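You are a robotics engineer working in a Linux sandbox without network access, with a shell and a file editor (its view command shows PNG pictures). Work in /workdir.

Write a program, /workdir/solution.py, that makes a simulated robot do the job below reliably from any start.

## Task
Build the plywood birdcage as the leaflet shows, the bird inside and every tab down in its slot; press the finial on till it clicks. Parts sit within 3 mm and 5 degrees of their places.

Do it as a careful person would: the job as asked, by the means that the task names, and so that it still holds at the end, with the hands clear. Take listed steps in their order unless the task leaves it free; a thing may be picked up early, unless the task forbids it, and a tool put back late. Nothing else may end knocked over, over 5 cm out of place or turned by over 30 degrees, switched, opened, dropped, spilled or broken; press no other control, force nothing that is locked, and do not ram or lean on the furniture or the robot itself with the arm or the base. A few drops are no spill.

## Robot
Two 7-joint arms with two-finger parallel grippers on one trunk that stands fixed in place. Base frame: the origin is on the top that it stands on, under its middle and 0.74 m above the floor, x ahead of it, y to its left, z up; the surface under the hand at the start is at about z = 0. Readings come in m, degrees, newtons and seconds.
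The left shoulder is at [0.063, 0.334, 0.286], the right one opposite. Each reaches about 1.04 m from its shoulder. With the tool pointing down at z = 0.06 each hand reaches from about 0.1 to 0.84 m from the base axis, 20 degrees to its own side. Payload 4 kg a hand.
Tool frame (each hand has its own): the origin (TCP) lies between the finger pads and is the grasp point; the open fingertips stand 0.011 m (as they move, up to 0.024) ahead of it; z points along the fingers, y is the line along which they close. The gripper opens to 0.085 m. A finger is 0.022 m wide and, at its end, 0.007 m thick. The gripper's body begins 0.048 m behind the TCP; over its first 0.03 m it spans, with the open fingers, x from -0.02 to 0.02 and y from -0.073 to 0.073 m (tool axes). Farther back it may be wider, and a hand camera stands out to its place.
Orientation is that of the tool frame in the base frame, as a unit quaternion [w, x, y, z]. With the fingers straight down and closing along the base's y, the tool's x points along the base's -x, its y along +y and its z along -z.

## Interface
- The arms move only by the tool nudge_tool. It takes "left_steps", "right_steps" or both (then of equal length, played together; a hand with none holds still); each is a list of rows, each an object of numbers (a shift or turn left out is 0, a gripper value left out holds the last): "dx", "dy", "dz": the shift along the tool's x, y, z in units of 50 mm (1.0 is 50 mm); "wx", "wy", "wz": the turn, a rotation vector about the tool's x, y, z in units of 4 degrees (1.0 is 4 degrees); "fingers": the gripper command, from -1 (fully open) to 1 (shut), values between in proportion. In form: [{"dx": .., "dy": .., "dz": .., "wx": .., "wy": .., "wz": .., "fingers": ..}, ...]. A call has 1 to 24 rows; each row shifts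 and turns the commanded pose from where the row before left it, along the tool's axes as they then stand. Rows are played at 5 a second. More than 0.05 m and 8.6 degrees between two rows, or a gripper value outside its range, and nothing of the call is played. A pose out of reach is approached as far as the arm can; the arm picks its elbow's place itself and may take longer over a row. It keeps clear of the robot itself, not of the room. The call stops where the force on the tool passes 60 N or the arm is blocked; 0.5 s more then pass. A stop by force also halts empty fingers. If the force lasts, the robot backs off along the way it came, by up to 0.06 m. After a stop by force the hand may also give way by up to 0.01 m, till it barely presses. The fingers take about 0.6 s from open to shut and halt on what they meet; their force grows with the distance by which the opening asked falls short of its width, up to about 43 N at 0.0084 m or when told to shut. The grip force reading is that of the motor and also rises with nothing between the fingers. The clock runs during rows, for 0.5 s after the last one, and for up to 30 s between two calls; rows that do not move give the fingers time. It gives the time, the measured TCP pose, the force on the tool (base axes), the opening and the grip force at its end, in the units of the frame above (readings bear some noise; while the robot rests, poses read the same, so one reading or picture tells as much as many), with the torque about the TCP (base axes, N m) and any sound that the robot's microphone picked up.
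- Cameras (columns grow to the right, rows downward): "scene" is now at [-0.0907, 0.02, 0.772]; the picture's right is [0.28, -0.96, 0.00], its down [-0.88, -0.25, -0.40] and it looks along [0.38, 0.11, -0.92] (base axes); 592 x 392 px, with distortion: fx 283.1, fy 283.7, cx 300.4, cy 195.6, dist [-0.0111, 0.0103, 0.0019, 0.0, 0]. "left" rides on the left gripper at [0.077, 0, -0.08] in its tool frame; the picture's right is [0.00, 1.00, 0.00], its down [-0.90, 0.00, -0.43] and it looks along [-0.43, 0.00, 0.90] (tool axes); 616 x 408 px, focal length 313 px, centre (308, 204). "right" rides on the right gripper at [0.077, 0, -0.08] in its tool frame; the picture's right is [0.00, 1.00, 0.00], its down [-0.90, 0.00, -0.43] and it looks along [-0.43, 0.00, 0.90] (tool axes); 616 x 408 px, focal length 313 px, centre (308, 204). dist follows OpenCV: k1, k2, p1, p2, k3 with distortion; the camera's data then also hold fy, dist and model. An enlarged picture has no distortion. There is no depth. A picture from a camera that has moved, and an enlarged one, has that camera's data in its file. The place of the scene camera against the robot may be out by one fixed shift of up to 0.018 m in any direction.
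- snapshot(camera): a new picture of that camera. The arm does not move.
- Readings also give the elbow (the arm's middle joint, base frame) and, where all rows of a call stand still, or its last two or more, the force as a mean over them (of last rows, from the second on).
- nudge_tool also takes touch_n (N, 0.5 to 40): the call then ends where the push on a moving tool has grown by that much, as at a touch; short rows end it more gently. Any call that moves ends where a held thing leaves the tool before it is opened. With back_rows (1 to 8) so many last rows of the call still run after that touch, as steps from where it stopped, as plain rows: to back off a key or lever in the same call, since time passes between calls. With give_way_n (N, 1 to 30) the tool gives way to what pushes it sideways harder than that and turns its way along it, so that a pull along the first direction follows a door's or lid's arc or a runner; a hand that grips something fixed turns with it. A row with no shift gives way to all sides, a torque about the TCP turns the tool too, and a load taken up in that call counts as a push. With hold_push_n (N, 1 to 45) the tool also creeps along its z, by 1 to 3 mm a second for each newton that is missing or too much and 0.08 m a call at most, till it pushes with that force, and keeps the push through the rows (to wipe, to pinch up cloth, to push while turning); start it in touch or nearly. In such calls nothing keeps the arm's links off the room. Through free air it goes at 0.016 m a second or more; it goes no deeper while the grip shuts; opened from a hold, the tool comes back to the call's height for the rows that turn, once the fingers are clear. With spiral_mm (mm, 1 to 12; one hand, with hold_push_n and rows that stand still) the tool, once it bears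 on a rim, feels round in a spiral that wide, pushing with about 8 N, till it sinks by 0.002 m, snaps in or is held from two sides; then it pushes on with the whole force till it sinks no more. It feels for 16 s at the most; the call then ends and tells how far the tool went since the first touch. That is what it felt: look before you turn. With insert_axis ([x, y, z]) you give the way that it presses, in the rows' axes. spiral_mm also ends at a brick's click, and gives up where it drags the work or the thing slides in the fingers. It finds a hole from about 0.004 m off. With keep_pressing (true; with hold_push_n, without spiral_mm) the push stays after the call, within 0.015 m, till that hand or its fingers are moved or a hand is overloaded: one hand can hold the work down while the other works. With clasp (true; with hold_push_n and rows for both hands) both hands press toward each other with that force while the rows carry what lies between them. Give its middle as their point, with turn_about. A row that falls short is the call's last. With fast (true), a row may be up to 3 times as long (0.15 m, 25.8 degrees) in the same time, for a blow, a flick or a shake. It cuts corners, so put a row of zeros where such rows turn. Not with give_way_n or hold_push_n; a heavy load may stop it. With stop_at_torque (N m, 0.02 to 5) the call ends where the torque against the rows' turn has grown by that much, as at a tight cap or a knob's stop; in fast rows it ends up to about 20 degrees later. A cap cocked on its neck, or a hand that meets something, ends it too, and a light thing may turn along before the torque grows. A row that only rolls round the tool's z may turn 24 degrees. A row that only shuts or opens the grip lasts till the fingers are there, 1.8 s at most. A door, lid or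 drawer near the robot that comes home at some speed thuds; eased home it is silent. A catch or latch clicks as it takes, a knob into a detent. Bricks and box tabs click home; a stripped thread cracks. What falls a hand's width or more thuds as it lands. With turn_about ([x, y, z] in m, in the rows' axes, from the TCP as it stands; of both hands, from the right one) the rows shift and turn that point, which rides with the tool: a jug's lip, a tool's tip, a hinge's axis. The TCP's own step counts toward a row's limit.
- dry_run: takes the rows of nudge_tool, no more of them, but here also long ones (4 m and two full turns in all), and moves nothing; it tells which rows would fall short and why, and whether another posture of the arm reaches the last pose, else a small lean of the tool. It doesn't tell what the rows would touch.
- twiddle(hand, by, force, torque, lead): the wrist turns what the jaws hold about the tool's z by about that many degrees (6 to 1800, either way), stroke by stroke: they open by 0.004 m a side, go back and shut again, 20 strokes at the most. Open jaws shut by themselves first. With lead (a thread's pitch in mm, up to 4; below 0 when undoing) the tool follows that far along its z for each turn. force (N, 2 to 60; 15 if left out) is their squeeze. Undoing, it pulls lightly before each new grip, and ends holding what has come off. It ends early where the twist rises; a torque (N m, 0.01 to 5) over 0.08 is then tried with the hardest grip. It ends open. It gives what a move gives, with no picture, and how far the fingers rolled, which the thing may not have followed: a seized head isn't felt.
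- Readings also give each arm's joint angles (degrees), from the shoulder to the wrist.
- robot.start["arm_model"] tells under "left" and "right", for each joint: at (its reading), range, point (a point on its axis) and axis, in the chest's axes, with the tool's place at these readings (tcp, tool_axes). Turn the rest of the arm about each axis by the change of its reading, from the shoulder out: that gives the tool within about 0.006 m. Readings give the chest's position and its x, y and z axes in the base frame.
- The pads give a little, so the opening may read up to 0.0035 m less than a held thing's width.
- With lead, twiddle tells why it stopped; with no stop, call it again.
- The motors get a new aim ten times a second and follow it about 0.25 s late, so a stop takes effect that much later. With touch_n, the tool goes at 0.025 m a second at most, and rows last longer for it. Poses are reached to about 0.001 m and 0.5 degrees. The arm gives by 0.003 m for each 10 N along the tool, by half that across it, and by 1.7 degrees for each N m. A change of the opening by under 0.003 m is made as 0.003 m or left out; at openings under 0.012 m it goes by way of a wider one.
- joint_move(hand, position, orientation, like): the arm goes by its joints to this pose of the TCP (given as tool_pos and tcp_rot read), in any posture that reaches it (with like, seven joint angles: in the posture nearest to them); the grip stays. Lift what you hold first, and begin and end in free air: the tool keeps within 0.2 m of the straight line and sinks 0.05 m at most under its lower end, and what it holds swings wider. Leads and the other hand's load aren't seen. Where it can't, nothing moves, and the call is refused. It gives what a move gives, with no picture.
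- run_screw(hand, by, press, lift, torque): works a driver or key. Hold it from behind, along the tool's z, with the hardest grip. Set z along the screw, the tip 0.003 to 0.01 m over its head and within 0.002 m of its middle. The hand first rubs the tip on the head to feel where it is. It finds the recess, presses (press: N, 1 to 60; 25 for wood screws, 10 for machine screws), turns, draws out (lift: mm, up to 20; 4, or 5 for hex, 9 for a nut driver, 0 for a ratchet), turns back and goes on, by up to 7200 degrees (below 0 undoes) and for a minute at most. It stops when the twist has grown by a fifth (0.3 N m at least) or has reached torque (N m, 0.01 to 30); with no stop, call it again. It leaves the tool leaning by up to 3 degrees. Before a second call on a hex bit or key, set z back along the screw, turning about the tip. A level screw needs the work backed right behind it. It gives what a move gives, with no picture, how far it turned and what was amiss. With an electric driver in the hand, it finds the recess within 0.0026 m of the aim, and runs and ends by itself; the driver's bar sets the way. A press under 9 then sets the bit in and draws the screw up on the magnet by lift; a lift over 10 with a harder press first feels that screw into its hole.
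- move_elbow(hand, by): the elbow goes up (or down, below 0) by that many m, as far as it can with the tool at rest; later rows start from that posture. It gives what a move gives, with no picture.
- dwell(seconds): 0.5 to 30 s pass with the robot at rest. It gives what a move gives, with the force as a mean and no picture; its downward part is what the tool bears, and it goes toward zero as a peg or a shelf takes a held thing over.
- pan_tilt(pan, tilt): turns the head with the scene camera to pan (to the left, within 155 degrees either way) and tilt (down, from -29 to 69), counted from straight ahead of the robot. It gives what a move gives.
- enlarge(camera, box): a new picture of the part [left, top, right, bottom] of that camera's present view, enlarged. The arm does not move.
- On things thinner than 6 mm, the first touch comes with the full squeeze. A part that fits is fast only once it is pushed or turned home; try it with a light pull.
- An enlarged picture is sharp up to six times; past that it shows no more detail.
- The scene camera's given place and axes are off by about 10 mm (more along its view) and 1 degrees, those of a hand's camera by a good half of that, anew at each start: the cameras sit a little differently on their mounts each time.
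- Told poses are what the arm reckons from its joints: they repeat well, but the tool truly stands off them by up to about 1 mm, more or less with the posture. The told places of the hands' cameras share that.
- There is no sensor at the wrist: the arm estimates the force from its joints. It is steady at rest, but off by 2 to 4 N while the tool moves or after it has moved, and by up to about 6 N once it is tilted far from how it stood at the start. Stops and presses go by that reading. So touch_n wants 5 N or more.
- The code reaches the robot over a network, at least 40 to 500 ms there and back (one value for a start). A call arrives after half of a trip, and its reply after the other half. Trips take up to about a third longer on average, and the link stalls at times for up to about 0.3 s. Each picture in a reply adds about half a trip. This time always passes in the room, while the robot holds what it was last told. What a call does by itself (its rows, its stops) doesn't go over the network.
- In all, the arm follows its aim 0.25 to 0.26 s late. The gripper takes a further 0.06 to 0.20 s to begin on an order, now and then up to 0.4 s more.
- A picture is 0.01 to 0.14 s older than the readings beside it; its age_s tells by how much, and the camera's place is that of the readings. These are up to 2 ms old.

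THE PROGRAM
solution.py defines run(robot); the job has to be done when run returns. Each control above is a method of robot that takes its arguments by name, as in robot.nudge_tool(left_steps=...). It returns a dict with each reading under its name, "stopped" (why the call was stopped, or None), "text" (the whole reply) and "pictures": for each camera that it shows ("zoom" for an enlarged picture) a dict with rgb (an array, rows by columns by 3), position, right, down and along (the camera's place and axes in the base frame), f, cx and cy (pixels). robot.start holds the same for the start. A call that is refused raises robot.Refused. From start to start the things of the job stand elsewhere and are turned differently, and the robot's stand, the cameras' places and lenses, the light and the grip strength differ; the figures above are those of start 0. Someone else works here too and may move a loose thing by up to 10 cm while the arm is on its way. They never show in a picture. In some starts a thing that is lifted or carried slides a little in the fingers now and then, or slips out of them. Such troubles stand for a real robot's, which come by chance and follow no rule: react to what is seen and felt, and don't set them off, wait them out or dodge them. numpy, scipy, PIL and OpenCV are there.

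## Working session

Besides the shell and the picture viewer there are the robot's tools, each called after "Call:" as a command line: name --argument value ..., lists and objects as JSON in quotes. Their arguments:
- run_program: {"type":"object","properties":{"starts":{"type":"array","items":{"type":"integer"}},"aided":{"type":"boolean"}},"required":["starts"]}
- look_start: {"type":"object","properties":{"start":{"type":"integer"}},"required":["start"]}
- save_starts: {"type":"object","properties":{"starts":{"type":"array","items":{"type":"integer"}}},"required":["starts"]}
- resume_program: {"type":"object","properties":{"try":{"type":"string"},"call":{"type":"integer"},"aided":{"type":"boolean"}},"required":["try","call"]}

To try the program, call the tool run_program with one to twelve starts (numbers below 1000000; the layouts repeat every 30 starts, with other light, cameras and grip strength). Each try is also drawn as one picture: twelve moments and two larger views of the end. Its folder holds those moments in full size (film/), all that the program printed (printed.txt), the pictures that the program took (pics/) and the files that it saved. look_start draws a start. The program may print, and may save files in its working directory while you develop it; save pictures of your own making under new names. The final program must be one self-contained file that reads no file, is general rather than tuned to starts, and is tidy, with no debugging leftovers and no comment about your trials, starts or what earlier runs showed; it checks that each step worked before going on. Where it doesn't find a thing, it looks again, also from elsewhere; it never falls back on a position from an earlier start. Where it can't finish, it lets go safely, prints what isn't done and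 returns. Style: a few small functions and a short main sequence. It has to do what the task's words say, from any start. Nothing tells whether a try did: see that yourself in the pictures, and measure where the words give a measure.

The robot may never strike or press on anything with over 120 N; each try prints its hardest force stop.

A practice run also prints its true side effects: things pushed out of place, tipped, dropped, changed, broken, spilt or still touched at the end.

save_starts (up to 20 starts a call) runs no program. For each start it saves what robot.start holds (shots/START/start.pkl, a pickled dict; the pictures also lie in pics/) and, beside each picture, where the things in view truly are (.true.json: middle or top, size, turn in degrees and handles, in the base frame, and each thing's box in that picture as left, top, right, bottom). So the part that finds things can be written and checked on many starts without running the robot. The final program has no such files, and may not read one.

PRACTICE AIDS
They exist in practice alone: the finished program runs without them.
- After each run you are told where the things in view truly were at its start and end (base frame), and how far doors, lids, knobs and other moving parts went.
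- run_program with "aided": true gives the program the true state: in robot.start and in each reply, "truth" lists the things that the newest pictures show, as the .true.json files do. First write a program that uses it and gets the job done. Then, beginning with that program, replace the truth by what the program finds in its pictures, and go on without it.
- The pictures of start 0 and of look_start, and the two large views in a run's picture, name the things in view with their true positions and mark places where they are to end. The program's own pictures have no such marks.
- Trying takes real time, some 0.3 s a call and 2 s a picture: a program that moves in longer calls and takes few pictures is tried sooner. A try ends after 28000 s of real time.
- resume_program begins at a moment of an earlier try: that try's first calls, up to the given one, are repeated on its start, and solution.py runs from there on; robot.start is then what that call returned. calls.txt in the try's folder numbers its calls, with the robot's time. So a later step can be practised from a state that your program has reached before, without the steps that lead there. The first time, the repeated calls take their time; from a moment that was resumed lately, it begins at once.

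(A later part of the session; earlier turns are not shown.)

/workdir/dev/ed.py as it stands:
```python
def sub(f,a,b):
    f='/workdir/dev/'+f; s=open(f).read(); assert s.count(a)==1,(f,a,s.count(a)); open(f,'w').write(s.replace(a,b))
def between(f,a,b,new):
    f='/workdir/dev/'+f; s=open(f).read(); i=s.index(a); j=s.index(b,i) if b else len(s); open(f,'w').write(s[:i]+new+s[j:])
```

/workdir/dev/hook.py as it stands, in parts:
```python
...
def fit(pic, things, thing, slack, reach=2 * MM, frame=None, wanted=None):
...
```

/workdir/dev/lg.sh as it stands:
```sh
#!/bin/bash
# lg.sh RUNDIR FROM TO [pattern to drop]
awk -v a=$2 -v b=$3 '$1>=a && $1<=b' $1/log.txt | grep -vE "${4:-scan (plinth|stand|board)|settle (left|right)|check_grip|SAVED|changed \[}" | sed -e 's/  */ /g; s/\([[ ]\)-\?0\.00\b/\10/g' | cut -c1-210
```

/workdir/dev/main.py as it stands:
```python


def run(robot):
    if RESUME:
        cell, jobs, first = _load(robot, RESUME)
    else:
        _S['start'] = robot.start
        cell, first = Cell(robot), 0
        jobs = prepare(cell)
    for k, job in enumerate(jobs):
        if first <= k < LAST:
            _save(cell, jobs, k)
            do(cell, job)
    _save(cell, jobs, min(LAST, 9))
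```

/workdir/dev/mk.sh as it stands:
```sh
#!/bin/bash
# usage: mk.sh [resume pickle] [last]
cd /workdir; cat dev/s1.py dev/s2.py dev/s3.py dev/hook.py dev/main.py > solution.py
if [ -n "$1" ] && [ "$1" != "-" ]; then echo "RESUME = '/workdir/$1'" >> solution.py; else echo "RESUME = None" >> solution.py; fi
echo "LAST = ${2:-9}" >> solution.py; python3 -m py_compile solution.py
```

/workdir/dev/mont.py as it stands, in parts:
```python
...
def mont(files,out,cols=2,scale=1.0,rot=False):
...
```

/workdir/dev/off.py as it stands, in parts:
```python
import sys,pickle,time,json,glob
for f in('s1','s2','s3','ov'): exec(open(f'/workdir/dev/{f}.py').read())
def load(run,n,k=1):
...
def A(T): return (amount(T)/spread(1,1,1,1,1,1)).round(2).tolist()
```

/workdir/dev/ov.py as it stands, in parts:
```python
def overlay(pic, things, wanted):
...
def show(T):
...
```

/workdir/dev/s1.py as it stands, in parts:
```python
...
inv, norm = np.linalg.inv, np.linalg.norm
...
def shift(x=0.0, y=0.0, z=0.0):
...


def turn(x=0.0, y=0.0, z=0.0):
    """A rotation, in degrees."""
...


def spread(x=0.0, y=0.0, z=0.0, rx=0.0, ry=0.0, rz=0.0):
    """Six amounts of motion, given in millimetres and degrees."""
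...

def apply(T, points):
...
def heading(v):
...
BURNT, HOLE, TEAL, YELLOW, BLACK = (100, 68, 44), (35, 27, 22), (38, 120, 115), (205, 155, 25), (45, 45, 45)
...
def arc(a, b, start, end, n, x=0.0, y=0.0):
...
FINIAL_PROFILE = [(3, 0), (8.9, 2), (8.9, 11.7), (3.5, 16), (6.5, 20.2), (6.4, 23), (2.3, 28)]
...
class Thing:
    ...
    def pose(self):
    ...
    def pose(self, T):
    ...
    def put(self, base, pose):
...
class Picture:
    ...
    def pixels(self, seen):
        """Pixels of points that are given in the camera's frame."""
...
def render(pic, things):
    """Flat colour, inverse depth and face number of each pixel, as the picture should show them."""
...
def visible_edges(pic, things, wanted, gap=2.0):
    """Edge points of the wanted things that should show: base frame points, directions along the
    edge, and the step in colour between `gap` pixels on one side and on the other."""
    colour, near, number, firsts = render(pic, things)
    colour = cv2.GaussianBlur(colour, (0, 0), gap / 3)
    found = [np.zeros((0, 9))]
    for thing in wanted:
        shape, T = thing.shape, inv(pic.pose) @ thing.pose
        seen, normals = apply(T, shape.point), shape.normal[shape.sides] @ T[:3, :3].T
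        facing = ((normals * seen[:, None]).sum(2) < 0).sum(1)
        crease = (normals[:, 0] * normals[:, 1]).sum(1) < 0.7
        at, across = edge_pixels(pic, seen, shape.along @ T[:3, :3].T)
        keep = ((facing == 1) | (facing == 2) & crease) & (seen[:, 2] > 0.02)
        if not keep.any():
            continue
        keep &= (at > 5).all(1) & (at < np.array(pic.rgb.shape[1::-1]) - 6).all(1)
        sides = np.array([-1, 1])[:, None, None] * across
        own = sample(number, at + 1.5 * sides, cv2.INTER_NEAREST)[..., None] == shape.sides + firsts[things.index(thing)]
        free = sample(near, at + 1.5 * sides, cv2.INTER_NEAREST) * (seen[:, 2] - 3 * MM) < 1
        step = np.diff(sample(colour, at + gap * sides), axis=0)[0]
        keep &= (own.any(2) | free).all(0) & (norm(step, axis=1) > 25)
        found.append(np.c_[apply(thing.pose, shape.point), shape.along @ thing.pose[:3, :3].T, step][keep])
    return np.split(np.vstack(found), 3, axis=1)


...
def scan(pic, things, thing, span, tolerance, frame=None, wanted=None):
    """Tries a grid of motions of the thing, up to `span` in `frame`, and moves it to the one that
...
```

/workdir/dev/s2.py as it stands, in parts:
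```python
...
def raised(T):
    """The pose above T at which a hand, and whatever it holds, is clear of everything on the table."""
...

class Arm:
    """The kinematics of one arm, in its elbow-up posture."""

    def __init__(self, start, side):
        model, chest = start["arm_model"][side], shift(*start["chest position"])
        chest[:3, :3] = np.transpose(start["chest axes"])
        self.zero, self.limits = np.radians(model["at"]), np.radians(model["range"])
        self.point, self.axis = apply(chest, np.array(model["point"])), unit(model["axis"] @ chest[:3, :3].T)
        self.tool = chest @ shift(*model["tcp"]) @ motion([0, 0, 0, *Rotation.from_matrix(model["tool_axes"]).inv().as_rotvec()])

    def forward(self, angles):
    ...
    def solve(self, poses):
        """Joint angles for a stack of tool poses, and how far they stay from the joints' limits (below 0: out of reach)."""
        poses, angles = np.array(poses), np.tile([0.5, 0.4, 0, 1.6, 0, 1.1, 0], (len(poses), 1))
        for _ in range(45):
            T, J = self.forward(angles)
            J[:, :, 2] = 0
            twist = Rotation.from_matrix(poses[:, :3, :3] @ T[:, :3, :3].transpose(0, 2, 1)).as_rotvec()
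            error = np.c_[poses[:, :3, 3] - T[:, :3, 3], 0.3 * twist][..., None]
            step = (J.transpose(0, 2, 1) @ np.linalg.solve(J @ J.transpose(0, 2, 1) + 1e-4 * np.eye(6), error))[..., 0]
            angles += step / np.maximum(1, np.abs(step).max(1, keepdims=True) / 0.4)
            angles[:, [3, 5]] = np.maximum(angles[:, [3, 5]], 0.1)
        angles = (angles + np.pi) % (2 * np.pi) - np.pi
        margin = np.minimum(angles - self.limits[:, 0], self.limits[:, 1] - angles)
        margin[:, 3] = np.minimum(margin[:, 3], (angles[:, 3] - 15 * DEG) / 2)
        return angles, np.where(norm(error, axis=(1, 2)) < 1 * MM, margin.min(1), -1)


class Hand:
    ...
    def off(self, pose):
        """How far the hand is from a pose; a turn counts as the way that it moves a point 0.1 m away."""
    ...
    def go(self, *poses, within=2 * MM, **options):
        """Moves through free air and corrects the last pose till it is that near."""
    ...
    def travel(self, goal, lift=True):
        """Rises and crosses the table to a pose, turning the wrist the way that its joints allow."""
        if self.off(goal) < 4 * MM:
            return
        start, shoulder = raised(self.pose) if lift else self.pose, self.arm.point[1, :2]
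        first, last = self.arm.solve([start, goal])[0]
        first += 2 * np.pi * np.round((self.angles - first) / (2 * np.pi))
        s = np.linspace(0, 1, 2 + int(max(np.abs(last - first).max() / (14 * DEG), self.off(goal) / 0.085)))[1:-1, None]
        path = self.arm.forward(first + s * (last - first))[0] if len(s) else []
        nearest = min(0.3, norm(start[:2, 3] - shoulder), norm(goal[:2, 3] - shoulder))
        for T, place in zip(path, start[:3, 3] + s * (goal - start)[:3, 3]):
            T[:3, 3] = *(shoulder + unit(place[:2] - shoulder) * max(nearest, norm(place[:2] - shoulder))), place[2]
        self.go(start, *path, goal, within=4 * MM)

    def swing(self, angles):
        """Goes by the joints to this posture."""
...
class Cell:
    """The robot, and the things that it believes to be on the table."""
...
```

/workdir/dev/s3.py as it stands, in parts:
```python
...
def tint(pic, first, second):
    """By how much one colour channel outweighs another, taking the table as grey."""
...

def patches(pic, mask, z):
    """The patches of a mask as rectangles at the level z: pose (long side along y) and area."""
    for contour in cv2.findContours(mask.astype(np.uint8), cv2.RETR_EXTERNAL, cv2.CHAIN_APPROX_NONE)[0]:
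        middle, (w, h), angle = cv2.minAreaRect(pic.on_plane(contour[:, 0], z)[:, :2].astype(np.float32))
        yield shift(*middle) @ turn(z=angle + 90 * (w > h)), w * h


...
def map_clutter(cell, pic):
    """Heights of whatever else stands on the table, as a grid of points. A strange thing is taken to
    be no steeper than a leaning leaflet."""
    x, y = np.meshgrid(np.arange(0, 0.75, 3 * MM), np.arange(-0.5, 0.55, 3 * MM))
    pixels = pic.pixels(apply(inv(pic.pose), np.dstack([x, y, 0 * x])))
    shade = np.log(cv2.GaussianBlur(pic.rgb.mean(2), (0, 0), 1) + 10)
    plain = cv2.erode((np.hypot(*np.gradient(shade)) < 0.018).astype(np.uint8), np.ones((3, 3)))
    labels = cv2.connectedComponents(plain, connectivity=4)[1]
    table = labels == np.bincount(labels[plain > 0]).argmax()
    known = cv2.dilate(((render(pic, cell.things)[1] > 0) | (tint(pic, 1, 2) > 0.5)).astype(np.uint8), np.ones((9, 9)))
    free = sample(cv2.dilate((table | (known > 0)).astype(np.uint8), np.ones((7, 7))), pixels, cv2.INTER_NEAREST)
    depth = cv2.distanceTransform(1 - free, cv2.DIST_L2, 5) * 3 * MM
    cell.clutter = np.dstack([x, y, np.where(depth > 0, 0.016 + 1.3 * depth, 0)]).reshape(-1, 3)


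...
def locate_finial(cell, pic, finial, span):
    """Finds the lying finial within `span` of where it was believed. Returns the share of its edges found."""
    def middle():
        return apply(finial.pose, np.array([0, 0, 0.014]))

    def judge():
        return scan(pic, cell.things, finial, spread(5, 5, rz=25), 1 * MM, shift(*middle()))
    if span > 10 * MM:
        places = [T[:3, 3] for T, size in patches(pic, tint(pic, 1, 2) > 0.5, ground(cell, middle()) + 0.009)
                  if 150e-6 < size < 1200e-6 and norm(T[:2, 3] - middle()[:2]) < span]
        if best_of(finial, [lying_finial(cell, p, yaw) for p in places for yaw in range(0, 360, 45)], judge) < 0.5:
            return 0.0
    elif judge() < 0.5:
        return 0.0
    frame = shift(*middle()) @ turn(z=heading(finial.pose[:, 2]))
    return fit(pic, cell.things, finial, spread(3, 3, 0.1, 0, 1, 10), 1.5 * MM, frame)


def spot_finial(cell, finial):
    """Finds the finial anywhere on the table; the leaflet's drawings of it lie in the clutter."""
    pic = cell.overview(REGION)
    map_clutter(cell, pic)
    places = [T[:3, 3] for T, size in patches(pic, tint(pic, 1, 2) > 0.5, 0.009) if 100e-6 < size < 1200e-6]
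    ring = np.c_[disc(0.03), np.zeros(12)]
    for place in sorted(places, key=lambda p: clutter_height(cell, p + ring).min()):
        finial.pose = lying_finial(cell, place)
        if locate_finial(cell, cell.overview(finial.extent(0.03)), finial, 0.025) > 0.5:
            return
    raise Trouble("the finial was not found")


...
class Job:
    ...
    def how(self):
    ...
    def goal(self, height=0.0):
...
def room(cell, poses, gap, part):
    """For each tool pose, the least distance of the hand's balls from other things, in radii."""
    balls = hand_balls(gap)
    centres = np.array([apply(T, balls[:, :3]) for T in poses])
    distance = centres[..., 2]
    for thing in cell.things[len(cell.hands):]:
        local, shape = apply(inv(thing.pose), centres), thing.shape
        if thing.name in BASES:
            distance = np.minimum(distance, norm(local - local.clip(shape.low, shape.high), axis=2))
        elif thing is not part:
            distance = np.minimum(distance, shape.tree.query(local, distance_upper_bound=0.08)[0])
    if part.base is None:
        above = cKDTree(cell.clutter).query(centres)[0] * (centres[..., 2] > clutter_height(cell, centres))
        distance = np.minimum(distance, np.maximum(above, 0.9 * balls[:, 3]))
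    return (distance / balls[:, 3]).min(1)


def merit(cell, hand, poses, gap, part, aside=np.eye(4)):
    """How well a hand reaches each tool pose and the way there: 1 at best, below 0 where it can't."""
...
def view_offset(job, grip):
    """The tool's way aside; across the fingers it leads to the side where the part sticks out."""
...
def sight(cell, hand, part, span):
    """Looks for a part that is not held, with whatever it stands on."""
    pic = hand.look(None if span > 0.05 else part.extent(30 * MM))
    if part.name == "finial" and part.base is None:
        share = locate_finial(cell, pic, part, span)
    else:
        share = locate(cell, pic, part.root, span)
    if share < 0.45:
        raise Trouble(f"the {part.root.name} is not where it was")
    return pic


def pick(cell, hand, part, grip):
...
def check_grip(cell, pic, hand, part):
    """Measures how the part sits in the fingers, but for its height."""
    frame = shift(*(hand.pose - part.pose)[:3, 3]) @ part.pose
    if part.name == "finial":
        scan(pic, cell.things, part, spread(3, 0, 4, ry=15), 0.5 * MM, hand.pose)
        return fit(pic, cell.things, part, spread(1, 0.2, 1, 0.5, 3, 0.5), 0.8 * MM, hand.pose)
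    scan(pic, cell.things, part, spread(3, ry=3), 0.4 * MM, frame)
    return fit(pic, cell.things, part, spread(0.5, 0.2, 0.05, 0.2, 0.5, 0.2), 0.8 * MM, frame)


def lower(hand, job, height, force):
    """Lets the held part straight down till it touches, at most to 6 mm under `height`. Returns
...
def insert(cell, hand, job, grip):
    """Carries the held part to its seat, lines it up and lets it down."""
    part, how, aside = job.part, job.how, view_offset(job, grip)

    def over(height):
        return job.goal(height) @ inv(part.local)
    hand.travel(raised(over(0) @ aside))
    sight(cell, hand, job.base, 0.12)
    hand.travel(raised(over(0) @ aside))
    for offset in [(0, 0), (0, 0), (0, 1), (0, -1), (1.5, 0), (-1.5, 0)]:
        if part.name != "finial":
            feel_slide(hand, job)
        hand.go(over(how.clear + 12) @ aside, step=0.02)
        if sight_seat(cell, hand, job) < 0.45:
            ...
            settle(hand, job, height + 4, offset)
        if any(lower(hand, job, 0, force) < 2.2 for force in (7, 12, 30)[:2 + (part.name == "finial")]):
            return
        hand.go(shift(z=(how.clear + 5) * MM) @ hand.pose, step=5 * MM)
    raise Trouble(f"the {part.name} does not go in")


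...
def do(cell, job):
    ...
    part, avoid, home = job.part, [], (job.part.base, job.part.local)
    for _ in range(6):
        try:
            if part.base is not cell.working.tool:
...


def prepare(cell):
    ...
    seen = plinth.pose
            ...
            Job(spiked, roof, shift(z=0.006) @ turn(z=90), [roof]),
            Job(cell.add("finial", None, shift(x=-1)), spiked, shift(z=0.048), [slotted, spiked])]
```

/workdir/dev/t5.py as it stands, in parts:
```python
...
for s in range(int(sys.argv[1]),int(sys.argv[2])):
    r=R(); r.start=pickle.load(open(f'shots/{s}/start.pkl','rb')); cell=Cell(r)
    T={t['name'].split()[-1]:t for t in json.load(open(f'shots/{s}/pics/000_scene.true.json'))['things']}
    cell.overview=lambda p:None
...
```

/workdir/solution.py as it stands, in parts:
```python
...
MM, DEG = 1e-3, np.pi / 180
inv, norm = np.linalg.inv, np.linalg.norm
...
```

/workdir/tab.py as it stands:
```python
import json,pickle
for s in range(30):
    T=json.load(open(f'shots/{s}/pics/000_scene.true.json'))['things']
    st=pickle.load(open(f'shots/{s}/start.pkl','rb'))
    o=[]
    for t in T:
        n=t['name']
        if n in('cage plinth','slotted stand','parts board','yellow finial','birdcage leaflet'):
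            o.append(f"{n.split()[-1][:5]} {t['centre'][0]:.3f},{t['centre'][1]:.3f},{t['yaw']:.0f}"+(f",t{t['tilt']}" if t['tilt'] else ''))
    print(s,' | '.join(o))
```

```bash
cd /workdir; cat > /tmp/a.py <<'E'
exec(open('/workdir/dev/off.py').read())
st=pickle.load(open(f'shots/2/start.pkl','rb'))
for k,v in st['arm_model']['right'].items(): print(k,v)
E
python3 /tmp/a.py; python3 tab.py
```

```text
at [29.47, 12.94, -12.98, 84.94, 2.92, 82.49, 137.46]
range [[-175.0, 175.0], [-126.0, 126.0], [-175.0, 175.0], [2.0, 145.0], [-175.0, 175.0], [-117.0, 117.0], [-175.0, 175.0]]
point [[0.06, -0.33, -0.1283], [0.0626, -0.3347, 0.0], [0.1068, -0.3171, 0.2051], [0.1435, -0.2892, 0.4104], [0.2916, -0.1448, 0.3834], [0.3689, -0.0737, 0.3695], [0.3687, -0.0737, 0.202]]
axis [[0.0, 0.0, 1.0], [-0.492, 0.8706, 0.0], [-0.1949, -0.1101, -0.9746], [-0.6699, 0.7407, 0.0503], [-0.7308, -0.6699, 0.1313], [-0.6757, 0.7372, -0.0003], [0.0003, 0.0006, 1.0]]
slides [False, False, False, False, False, False, False]
tcp [0.3687, -0.0738, 0.06]
tool_axes [[-1.0, 0.0004, 0.0003], [0.0004, 1.0, -0.0006], [-0.0003, -0.0006, -1.0]]
0 plint 0.333,0.126,-162 | finia 0.223,0.053,25,t102 | board 0.377,-0.093,-74 | stand 0.261,0.330,-63 | leafl 0.647,0.117,-90
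1 plint 0.395,0.028,3 | finia 0.244,-0.086,122,t102 | board 0.309,-0.222,-103 | leafl 0.592,0.041,-89 | stand 0.324,0.248,-98
2 plint 0.249,0.085,-171 | finia 0.496,-0.203,108,t102 | stand 0.337,0.281,-98 | leafl 0.621,0.073,-84 | board 0.291,-0.090,-88
3 plint 0.268,0.013,155 | finia 0.461,-0.059,-44,t102 | leafl 0.595,-0.029,-90 | board 0.231,-0.198,-86 | stand 0.244,0.240,-109
4 plint 0.356,0.060,131 | finia 0.473,0.001,49,t102 | leafl 0.644,0.065,-92 | board 0.360,-0.147,-84 | stand 0.362,0.280,-65
5 plint 0.304,0.067,-48 | finia 0.156,0.004,49,t102 | leafl 0.553,0.067,-99 | board 0.247,-0.140,-77 | stand 0.263,0.248,-77
6 plint 0.320,0.083,-18 | finia 0.435,0.122,76,t102 | leafl 0.619,0.168,-97 | stand 0.254,0.275,-95 | board 0.381,-0.161,-94
7 plint 0.369,0.125,70 | finia 0.221,0.055,162,t102 | stand 0.305,0.284,-85 | board 0.321,-0.134,-111 | leafl 0.627,0.096,-92
8 plint 0.308,0.079,82 | finia 0.527,-0.227,61,t102 | leafl 0.521,0.022,-89 | stand 0.237,0.235,-93 | board 0.243,-0.134,-66
9 plint 0.237,0.022,40 | finia 0.443,-0.287,-158,t103 | leafl 0.541,-0.020,-95 | board 0.249,-0.182,-84 | stand 0.278,0.240,-115
10 plint 0.213,0.035,90 | finia 0.424,0.027,25,t102 | leafl 0.591,0.042,-89 | stand 0.343,0.209,-109 | board 0.250,-0.196,-80
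11 plint 0.327,0.020,155 | finia 0.381,-0.145,142,t90 | leafl 0.576,-0.020,-89 | stand 0.327,0.180,-90 | board 0.288,-0.159,-94
12 plint 0.214,0.048,133 | finia 0.373,-0.277,29,t102 | board 0.371,-0.169,-94 | leafl 0.641,0.021,-88 | stand 0.336,0.247,-113
13 plint 0.299,0.201,100 | finia 0.360,-0.187,38,t103 | board 0.329,0.000,-86 | leafl 0.591,0.134,-90 | stand 0.283,0.356,-89
14 plint 0.325,0.030,-37 | finia 0.389,-0.283,21,t102 | leafl 0.596,0.036,-90 | board 0.327,-0.163,-85 | stand 0.313,0.201,-90
15 plint 0.427,0.049,-134 | finia 0.313,0.096,-25,t103 | leafl 0.625,0.010,-89 | stand 0.317,0.249,-77 | board 0.322,-0.128,-95
16 plint 0.351,0.020,79 | finia 0.462,-0.012,96,t102 | board 0.330,-0.174,-76 | stand 0.404,0.239,-68 | leafl 0.644,0.110,-90
17 plint 0.323,-0.008,84 | finia 0.417,-0.312,-37,t103 | board 0.378,-0.185,-80 | leafl 0.651,0.007,-90 | stand 0.340,0.174,-82
18 plint 0.304,0.039,-148 | finia 0.321,-0.261,102,t102 | leafl 0.579,0.043,-92 | board 0.315,-0.168,-91 | stand 0.286,0.224,-80
19 plint 0.231,0.068,-162 | finia 0.345,-0.233,-55,t103 | board 0.311,-0.120,-91 | leafl 0.597,0.067,-90 | stand 0.295,0.295,-64
20 plint 0.423,-0.023,34 | finia 0.514,-0.266,-5,t102 | leafl 0.647,0.017,-90 | board 0.283,-0.207,-95 | stand 0.307,0.240,-126
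21 plint 0.308,-0.003,-95 | finia 0.338,-0.295,165,t102 | board 0.331,-0.179,-83 | leafl 0.597,0.017,-90 | stand 0.230,0.205,-108
22 plint 0.218,0.045,108 | finia 0.502,0.043,59,t102 | leafl 0.630,0.005,-90 | stand 0.362,0.235,-76 | board 0.328,-0.174,-76
23 plint 0.204,0.121,16 | finia 0.416,-0.221,168,t102 | leafl 0.610,0.012,-87 | stand 0.339,0.283,-102 | board 0.253,-0.086,-74
24 plint 0.356,0.004,22 | finia 0.357,-0.109,-117,t102 | leafl 0.596,0.143,-91 | board 0.344,-0.190,-84 | stand 0.318,0.176,-94
25 plint 0.222,0.029,-102 | finia 0.463,0.023,29,t102 | leafl 0.599,-0.007,-89 | stand 0.260,0.212,-100 | board 0.270,-0.153,-94
26 plint 0.229,0.058,-36 | finia 0.428,0.044,62,t102 | stand 0.353,0.213,-91 | leafl 0.592,0.045,-91 | board 0.253,-0.115,-92
27 plint 0.282,-0.003,23 | finia 0.169,-0.154,45,t102 | board 0.340,-0.170,-87 | leafl 0.600,0.010,-89 | stand 0.266,0.241,-99
28 plint 0.207,0.057,125 | finia 0.461,-0.034,171,t103 | stand 0.345,0.258,-67 | board 0.361,-0.127,-90 | leafl 0.626,0.028,-93
29 plint 0.334,0.015,169 | finia 0.174,-0.070,-65,t102 | stand 0.288,0.210,-100 | board 0.338,-0.210,-85 | leafl 0.597,0.017,-90
```

```bash
cd /workdir; cat > /tmp/e.py <<'E'
exec(open('/workdir/dev/ed.py').read())
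sub('s3.py','''def patches(pic, mask, z):''','''def yellow(pic):
    return tint(pic, 1, 2) - np.abs(tint(pic, 0, 1)) > 0.18


def patches(pic, mask, z):''')
sub('s3.py','''((render(pic, cell.things)[1] > 0) | (tint(pic, 1, 2) > 0.5))''','''((render(pic, cell.things)[1] > 0) | yellow(pic))''')
sub('s3.py','''patches(pic, tint(pic, 1, 2) > 0.5, ground''','''patches(pic, yellow(pic), ground''')
sub('s3.py','''patches(pic, tint(pic, 1, 2) > 0.5, 0.009)''','''patches(pic, yellow(pic), 0.009)''')
sub('s2.py','''        angles = (angles + np.pi) % (2 * np.pi) - np.pi
        margin''','''        angles[is_level(poses), 4:] = angles[is_level(poses), 4:] * (1, -1, 1) + (np.pi, 0, np.pi)
        angles = (angles + np.pi) % (2 * np.pi) - np.pi
        margin''')
sub('s2.py','''class Arm:
    """The kinematics of one arm, in its elbow-up posture."""
''','''def is_level(T):
    return T[..., 2, 2] > -0.5


class Arm:
    """The kinematics of one arm with its elbow up. The wrist is bent down, but up for a level hand."""
''')
E
python3 /tmp/e.py
cat > dev/t6.py <<'E'
# finial planner on the true layouts
import sys,pickle,time,json,glob; sys.path.insert(0,'dev')
for f in('s1','s2','s3','ov'): exec(open(f'dev/{f}.py').read())
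class R: pass
for s in range(int(sys.argv[1]),int(sys.argv[2])):
    r=R(); r.start=pickle.load(open(f'shots/{s}/start.pkl','rb')); cell=Cell(r)
    T={t['name'].split()[-1]:t for t in json.load(open(f'shots/{s}/pics/000_scene.true.json'))['things']}
    cell.overview=lambda p:None
    def spot_base(cell,pic,b): t=T[b.name]; y=t['yaw']; b.pose=shift(*t['centre'][:2])@turn(z=(y+45)%90-135 if b.name=='plinth' else y)
    def calibrate(*a): pass
    cell.use=lambda h:None
    jobs=prepare(cell); o=[]; t0=time.time()
    for job in jobs[:8]: job.part.put(job.base,job.goal())
    fin=jobs[8]; 
    for h in cell.hands:
        for g in fin.how.grips:
            P=[fin.goal()@turn(z=a)@g for a in fin.how.turns]
            m=merit(cell,h,P,.032,jobs[7].part,view_offset(fin,g)); r=room(cell,P,.032,jobs[7].part)
            a,_=h.arm.solve([P[m.argmax()]])
            o.append('%s %.1f n%d r%.2f %s'%(h.side[0],m.max(),(m>0.5).sum(),r.max(),np.degrees(a[0,[3,4,5,6]]).round().astype(int).tolist() if g is fin.how.grips[0] else ''))
    print(s,'|'.join(o),round(time.time()-t0,1))
E
python3 dev/t6.py 0 8
```

```text
0 l 0.6 n2 r2.33 [128, 116, -88, 12]|l 0.4 n0 r1.94 |l 0.6 n4 r2.53 |r 1.0 n6 r2.33 [119, -78, -95, -4]|r 0.6 n4 r1.94 |r 1.0 n7 r2.53  1.1
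1 l 0.7 n4 r2.33 [116, 101, -94, 1]|l 0.7 n2 r1.94 |l 1.0 n6 r2.53 |r 1.0 n4 r2.33 [120, 88, -94, 5]|r 0.7 n2 r1.94 |r 1.0 n6 r2.53  1.1
2 l 0.5 n1 r2.33 [127, 122, -87, 11]|l 0.3 n0 r1.98 |l 0.7 n2 r2.53 |r 0.9 n4 r2.33 [124, -93, -94, -9]|r 0.7 n2 r1.98 |r 1.0 n6 r2.53  0.9
3 l 0.6 n2 r2.33 [127, -108, -90, -13]|l 0.5 n0 r1.98 |l 0.9 n3 r2.53 |r 0.8 n2 r2.33 [123, -106, -92, -8]|r 0.4 n0 r1.98 |r 1.0 n4 r2.53  1.0
4 l 0.8 n2 r2.33 [124, -106, -92, -9]|l 0.4 n0 r1.98 |l 0.9 n4 r2.53 |r 1.0 n6 r2.33 [118, 91, -94, 3]|r 0.6 n3 r1.98 |r 1.0 n7 r2.53  1.0
5 l 0.5 n1 r2.33 [123, -115, -91, -7]|l 0.4 n0 r1.98 |l 0.8 n2 r2.53 |r 1.0 n4 r2.33 [123, -91, -94, -8]|r 0.7 n2 r1.98 |r 1.0 n6 r2.53  0.9
6 l 0.7 n2 r2.33 [127, 113, -89, 12]|l 0.4 n0 r1.98 |l 0.8 n4 r2.53 |r 1.0 n4 r2.33 [121, -88, -94, -6]|r 0.7 n2 r1.98 |r 1.0 n6 r2.53  1.0
7 l 0.7 n2 r2.33 [126, -110, -90, -11]|l 0.4 n0 r1.98 |l 0.9 n4 r2.53 |r 1.0 n6 r2.33 [112, -82, -94, 3]|r 0.7 n2 r1.98 |r 1.0 n8 r2.53  0.9
```

```bash
cd /workdir; cat > /tmp/e.py <<'E'
exec(open('/workdir/dev/ed.py').read())
sub('s2.py','''        first, last = self.arm.solve([start, goal])[0]
''','''        first, last = self.arm.solve([start, goal])[0]
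        if is_level(start) != is_level(goal):
            self.go(shift(z=0.05) @ start, within=4 * MM)
            self.swing(self.arm.solve([shift(z=0.05) @ goal])[0][0])
            return self.go(goal, within=4 * MM)
''')
sub('s3.py','''    distance = centres[..., 2]
''','''    distance = np.minimum(centres[..., 2], norm(centres[..., :2], axis=2) - 0.1)      # the table and the trunk
''')
E
python3 /tmp/e.py; dev/mk.sh runs/023_start2/job8.pkl 9; sed -i 's/    for _ in range(6):\n        try/XX/' solution.py; python3 - <<'E'
s=open('/workdir/solution.py').read()
s=s.replace("    for _ in range(6):\n        try:","    for _ in range(1):\n        try:")
open('/workdir/solution.py','w').write(s)
E
```

```text
(no output)
```

Call:
resume_program --try "023_start2" --call 250 --aided true

```text
start 2: the program crashed; ended at 434 s after 17 calls; force stops 0; side effects: none; picture: runs/024_start2/film.png
truly, at the start (base frame, m): cage plinth middle [0.249, 0.085, 0.009], turned -171.0 degrees; cage door middle [0.248, 0.294, 0.06], turned -98.0 degrees; cage side middle [0.308, 0.285, 0.06], turned -98.0 degrees; cage side middle [0.367, 0.276, 0.06], turned -98.0 degrees; cage side middle [0.426, 0.268, 0.06], turned -98.0 degrees; yellow bird middle [0.298, -0.064, 0.04], turned -88.0 degrees; roof frame middle [0.209, -0.093, 0.025], turned -88.0 degrees; slotted arch middle [0.354, -0.088, 0.035], turned -88.0 degrees; spiked arch middle [0.414, -0.086, 0.04], turned -88.0 degrees; yellow finial middle [0.496, -0.203, 0.008], turned 108.0 degrees; slotted stand middle [0.337, 0.281, 0.009], turned -98.0 degrees; birdcage leaflet middle [0.621, 0.073, 0.133], turned -84.0 degrees; parts board middle [0.291, -0.09, 0.011], turned -88.0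 degrees; button tin middle [0.383, 0.65, 0.008], turned -110.0 degrees; dark arm middle [0.388, -0.318, 0.008], turned 0.0 degrees; tape dispenser middle [0.678, 0.58, 0.036], turned -76.0 degrees
truly, at the end (base frame, m): cage plinth middle [0.25, 0.084, 0.009], turned -170.0 degrees; cage door middle [0.208, 0.077, 0.06], turned -80.0 degrees; cage side middle [0.257, 0.043, 0.06], turned 10.0 degrees; cage side middle [0.243, 0.126, 0.06], turned -170.0 degrees; cage side middle [0.291, 0.092, 0.06], turned 100.0 degrees; yellow bird middle [0.25, 0.085, 0.044], turned -80.0 degrees; roof frame middle [0.209, -0.093, 0.025], turned -88.0 degrees; slotted arch middle [0.222, 0.077, 0.117], turned 101.0 degrees; spiked arch middle [0.414, -0.085, 0.04], turned -88.0 degrees; yellow finial middle [0.496, -0.203, 0.008], turned 108.0 degrees; dark arm middle [0.388, -0.318, 0.008], turned 0.0 degrees; masking tape middle [0.673, -0.278, 0.013], turned -90.0 degrees; pale arm middle [0.388, -0.383, 0.008], turned 0.0 degrees; parts board middle [0.291, -0.09, 0.011], turned -88.0 degrees; ribbon reel middle [0.268, 0.65, 0.008], turned -75.0 degrees; birdcage leaflet middle [0.621, 0.073, 0.133], turned -84.0 degrees
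finial: the finial is not where it was
Traceback (most recent call last):
  File "solution.py", line 1168, in run
    do(cell, job)
    ~~^^^^^^^^^^^
  File "solution.py", line 1045, in do
    raise Trouble(f"the {part.name} could not be put in")
<run_path>.Trouble: the finial could not be put in
```

```bash
cd /workdir; dev/lg.sh runs/024_start2 0 400; cd runs/024_start2; python3 ../../dev/mont.py /tmp/m.png 2 1 0 ov*.jpg
```

```text
250 0 spot_finial finial
255 412 best finial [0.14 0 0 0] [273.32 97.74 28.95 180.00 77.00 45.00]
257 414 best finial [0.63 0.60 0.37 0.36] [513.37 -198.92 10.95 180.00 77.00 -14.29]
257 414 fit finial 0.69 [0.14 0.25 -0.35 2.09 -0.25 0.48] -> [513.67 -199.26 10.89 179.98 77.25 -16.44]
257 414 plan finial
257 414 = right grip [-19.95 0 13.90 180.00 -86.00 0] seat [0 0 48.00 0 0 -70.00] calls 0
257 414 pick right finial
262 427 best finial [0.69 0.68 0.47 0.45] [508.44 -207.79 10.95 180.00 77.00 -17.86]
262 427 fit finial 0.78 [0.03 -0.39 0 -0.20 -0.11 -0.05] -> [508.57 -207.42 10.92 -180.00 77.11 -17.65]
265 430 scan finial 0.49 [0 0 0 0 0 0]
265 430 TROUBLE the finial is not where it was
```

View /tmp/m.png

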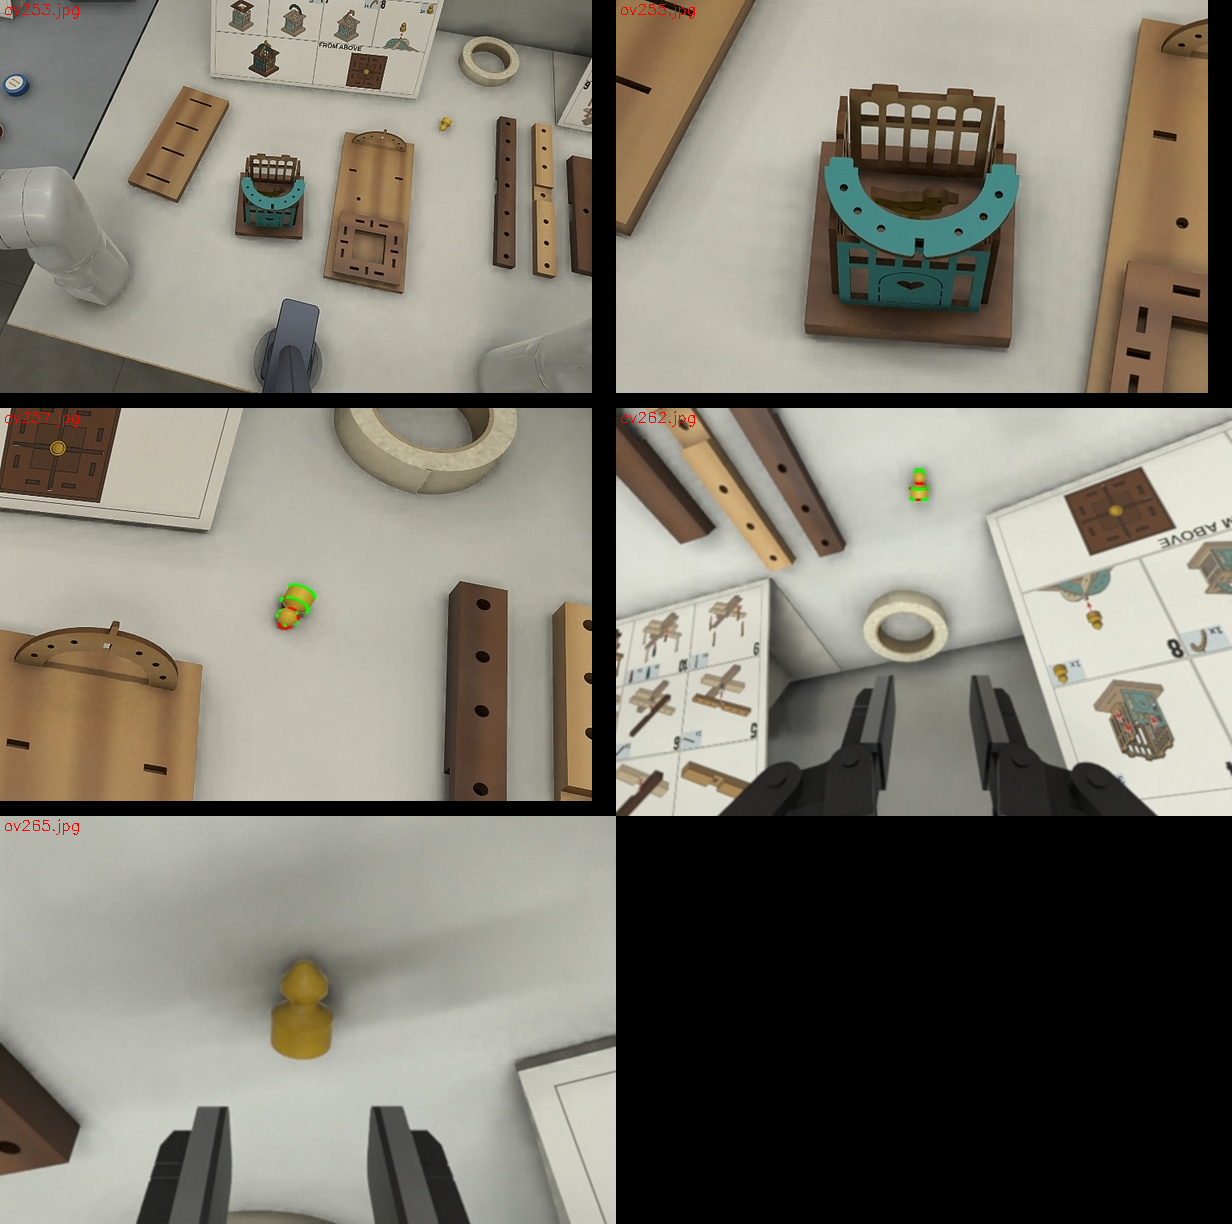

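```bash
cd /workdir; cat > /tmp/a.py <<'E'
exec(open('/workdir/dev/off.py').read())
pic,T,f=load(24,265,1)
print(pic.f, A(inv(pic.pose)@f.pose))
f.shape.colour[:]=YELLOW
frame=shift(*apply(f.pose,np.array([0,0,.014])))@turn(z=heading(f.pose[:,2]))
print(fit(pic,T,f,spread(3,3,.1,0,1,10),1.5*MM,frame))
im=np.clip(pic.rgb[...,::-1],0,255).astype(np.uint8)
c=pic.pixels(apply(inv(pic.pose)@f.pose,np.array([0,0,.014]))).astype(int)
K=7;R=60
crop=cv2.resize(im[c[1]-R:c[1]+R,c[0]-R:c[0]+R],None,fx=K,fy=K,interpolation=cv2.INTER_CUBIC)
crop=np.clip(crop*1.4,0,255).astype(np.uint8); c2=crop.copy()
for r,z in FINIAL_PROFILE:
    P=pic.pixels(apply(inv(pic.pose)@f.pose,np.c_[arc(r,r,0,360,60),np.full(60,z)]*MM))
    cv2.polylines(c2,[((P-c+R+.5)*K*16).astype(np.int32)],False,(255,0,0),1,cv2.LINE_AA,4)
cv2.imwrite('/tmp/m.png',np.hstack([crop,c2]))
E
python3 /tmp/a.py
```

```text
573.4 [5.1, 16.29, 170.92, 90.36, -89.71, 52.26]
0.5925925925925926
```

View /tmp/m.png

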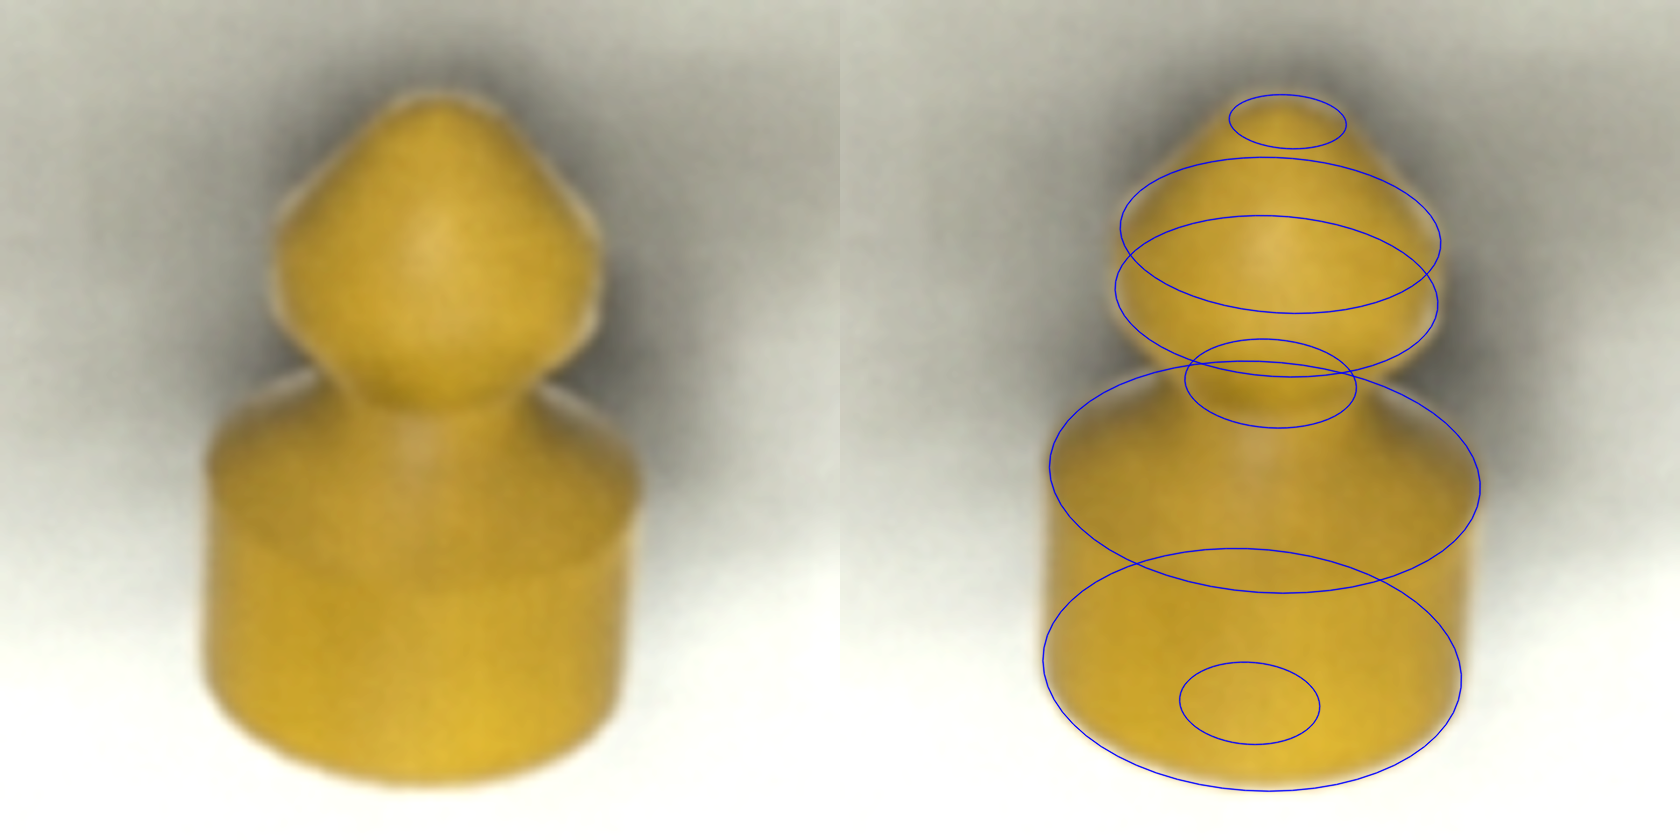

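```bash
cd /workdir; cat > /tmp/e.py <<'E'
exec(open('/workdir/dev/ed.py').read())
sub('s1.py','''        keep &= (own.any(2) | free).all(0) & (norm(step, axis=1) > 25)
''','''        if thing.name == "finial":      # round and shaded all over: only its outline tells, and only by hue
            step = (step - step.mean(1, keepdims=True)) * (norm(step - step.mean(1, keepdims=True), axis=1) > 45)[:, None]
        keep &= (own.any(2) | free).all(0) & (norm(step, axis=1) > 25)
''')
E
python3 /tmp/e.py; cat > /tmp/a.py <<'E'
exec(open('/workdir/dev/off.py').read())
ims=[]
class C: pass
for n,span in ((255,.025),(257,.025),(262,.12),(265,.006)):
    pic,T,f=load(24,n,1); c=C(); c.things=T
    t0=time.time(); b=f.pose
    print(n,locate_finial(c,pic,f,span),show(f.pose),time.time()-t0)
    print(scan(pic,T,f,spread(1,1,rz=2),1*MM))
    ims.append(overlay(pic,T,[f]))
sys.path.insert(0,'/workdir/dev'); from mont import mont
mont(ims,'/tmp/m.png',2,1)
E
python3 /tmp/a.py; for r in runs/0*; do if [ -f $r/log.txt ]; then echo $r $(grep -c "left the tool" $r/log.txt) $(grep -c SAVED $r/log.txt) $(wc -l < $r/calls.txt); fi; done
```

```text
255 0.0 [274.17, 88.55, 28.95, -180.0, 77.0, 23.57] 0.30947184562683105
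0.0
257 0.8192771084337349 [513.57, -200.04, 10.84, 179.96, 77.43, -20.27] 0.3408374786376953
0.9526002566354932
262 0.9393939393939394 [508.89, -207.86, 10.99, -179.99, 76.84, -19.48] 0.32428669929504395
0.0
265 0.9642857142857143 [509.43, -208.0, 10.41, -179.88, 79.01, -19.74] 0.11917996406555176
0.9172234652969107
runs/010_start10 0 0 50
runs/010_start2 0 0 51
runs/010_start3 0 0 39
runs/010_start5 0 0 51
runs/010_start6 0 0 40
runs/010_start7 0 0 50
runs/010_start8 0 0 47
runs/010_start9 0 0 52
runs/011_start0 0 0 5
runs/011_start11 0 0 3
runs/011_start17 0 0 3
runs/011_start27 0 0 3
runs/012_start0 0 0 73
runs/013_start0 0 0 74
runs/014_start0 0 0 164
runs/015_start2 0 2 121
runs/016_start2 0 4 210
runs/017_start2 0 1 339
runs/018_start2 0 1 151
runs/019_start2 0 1 266
runs/020_start2 0 3 98
runs/021_start2 0 5 197
runs/022_start2 2 1 149
runs/023_start2 0 5 275
runs/024_start2 0 1 267
```

View /tmp/m.png

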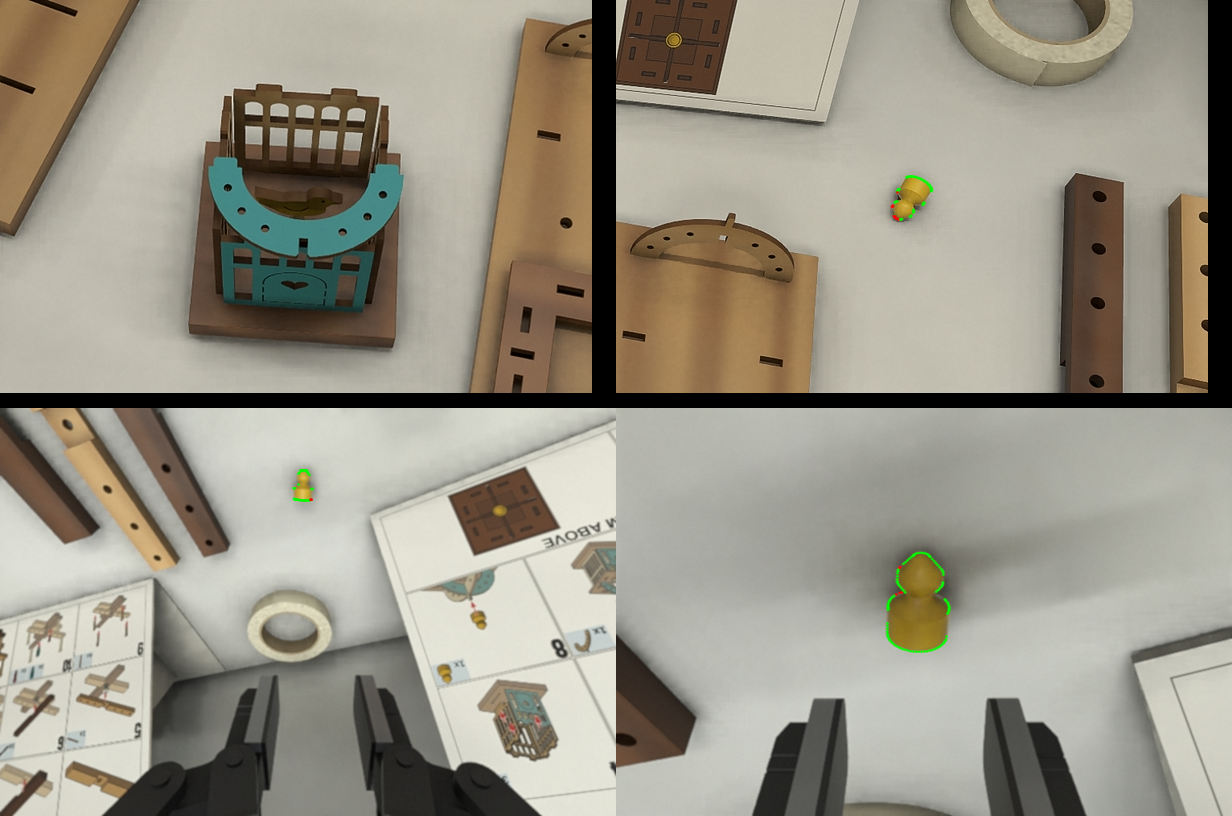

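```bash
cd /workdir; cat > /tmp/e.py <<'E'
exec(open('/workdir/dev/ed.py').read())
sub('s3.py','''    if share < 0.45:
        cage.pose = before
    check_grip''','''    if share < 0.45:
        cage.pose = before
    elif is_level(hand.pose):       # seen from the side, the distance shows by size rather than by height
        fit(pic, cell.things, cage, spread(3, 3, 3, 0.5, 0.5, 1), 1.5 * MM, job.base.pose, job.guide)
    check_grip''')
sub('s3.py','''    hand.travel(raised(over(0) @ aside))
    sight(cell, hand, job.base, 0.12)
    hand.travel(raised(over(0) @ aside))
    for offset''','''    hand.travel(raised(over(0) @ aside))
    if is_level(hand.pose):
        hand.go(over(how.clear + 25) @ aside, step=0.02)
    sight(cell, hand, job.base, 0.12)
    hand.travel(raised(over(0) @ aside))
    for offset''')
sub('s3.py','''spiked, shift(z=0.048), [slotted, spiked])]''','''spiked, shift(z=0.048), [roof, slotted, spiked])]''')
sub('s3.py','''        if any(lower(hand, job, 0, force) < 2.2 for force in (7, 12, 30)[:2 + (part.name == "finial")]):
            return
''','''        if part.name == "finial":
            if lower(hand, job, 0, 7) < 7.5:
                lower(hand, job, 0, 15); lower(hand, job, 0, 15)
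                return
        elif any(lower(hand, job, 0, force) < 2.2 for force in (7, 12)):
            return
''')
sub('s3.py','''    for _ in range(6):
        try:''','''    for _ in range(3):
        try:''')
E
python3 /tmp/e.py; dev/mk.sh - 9
```

```text
(no output)
```

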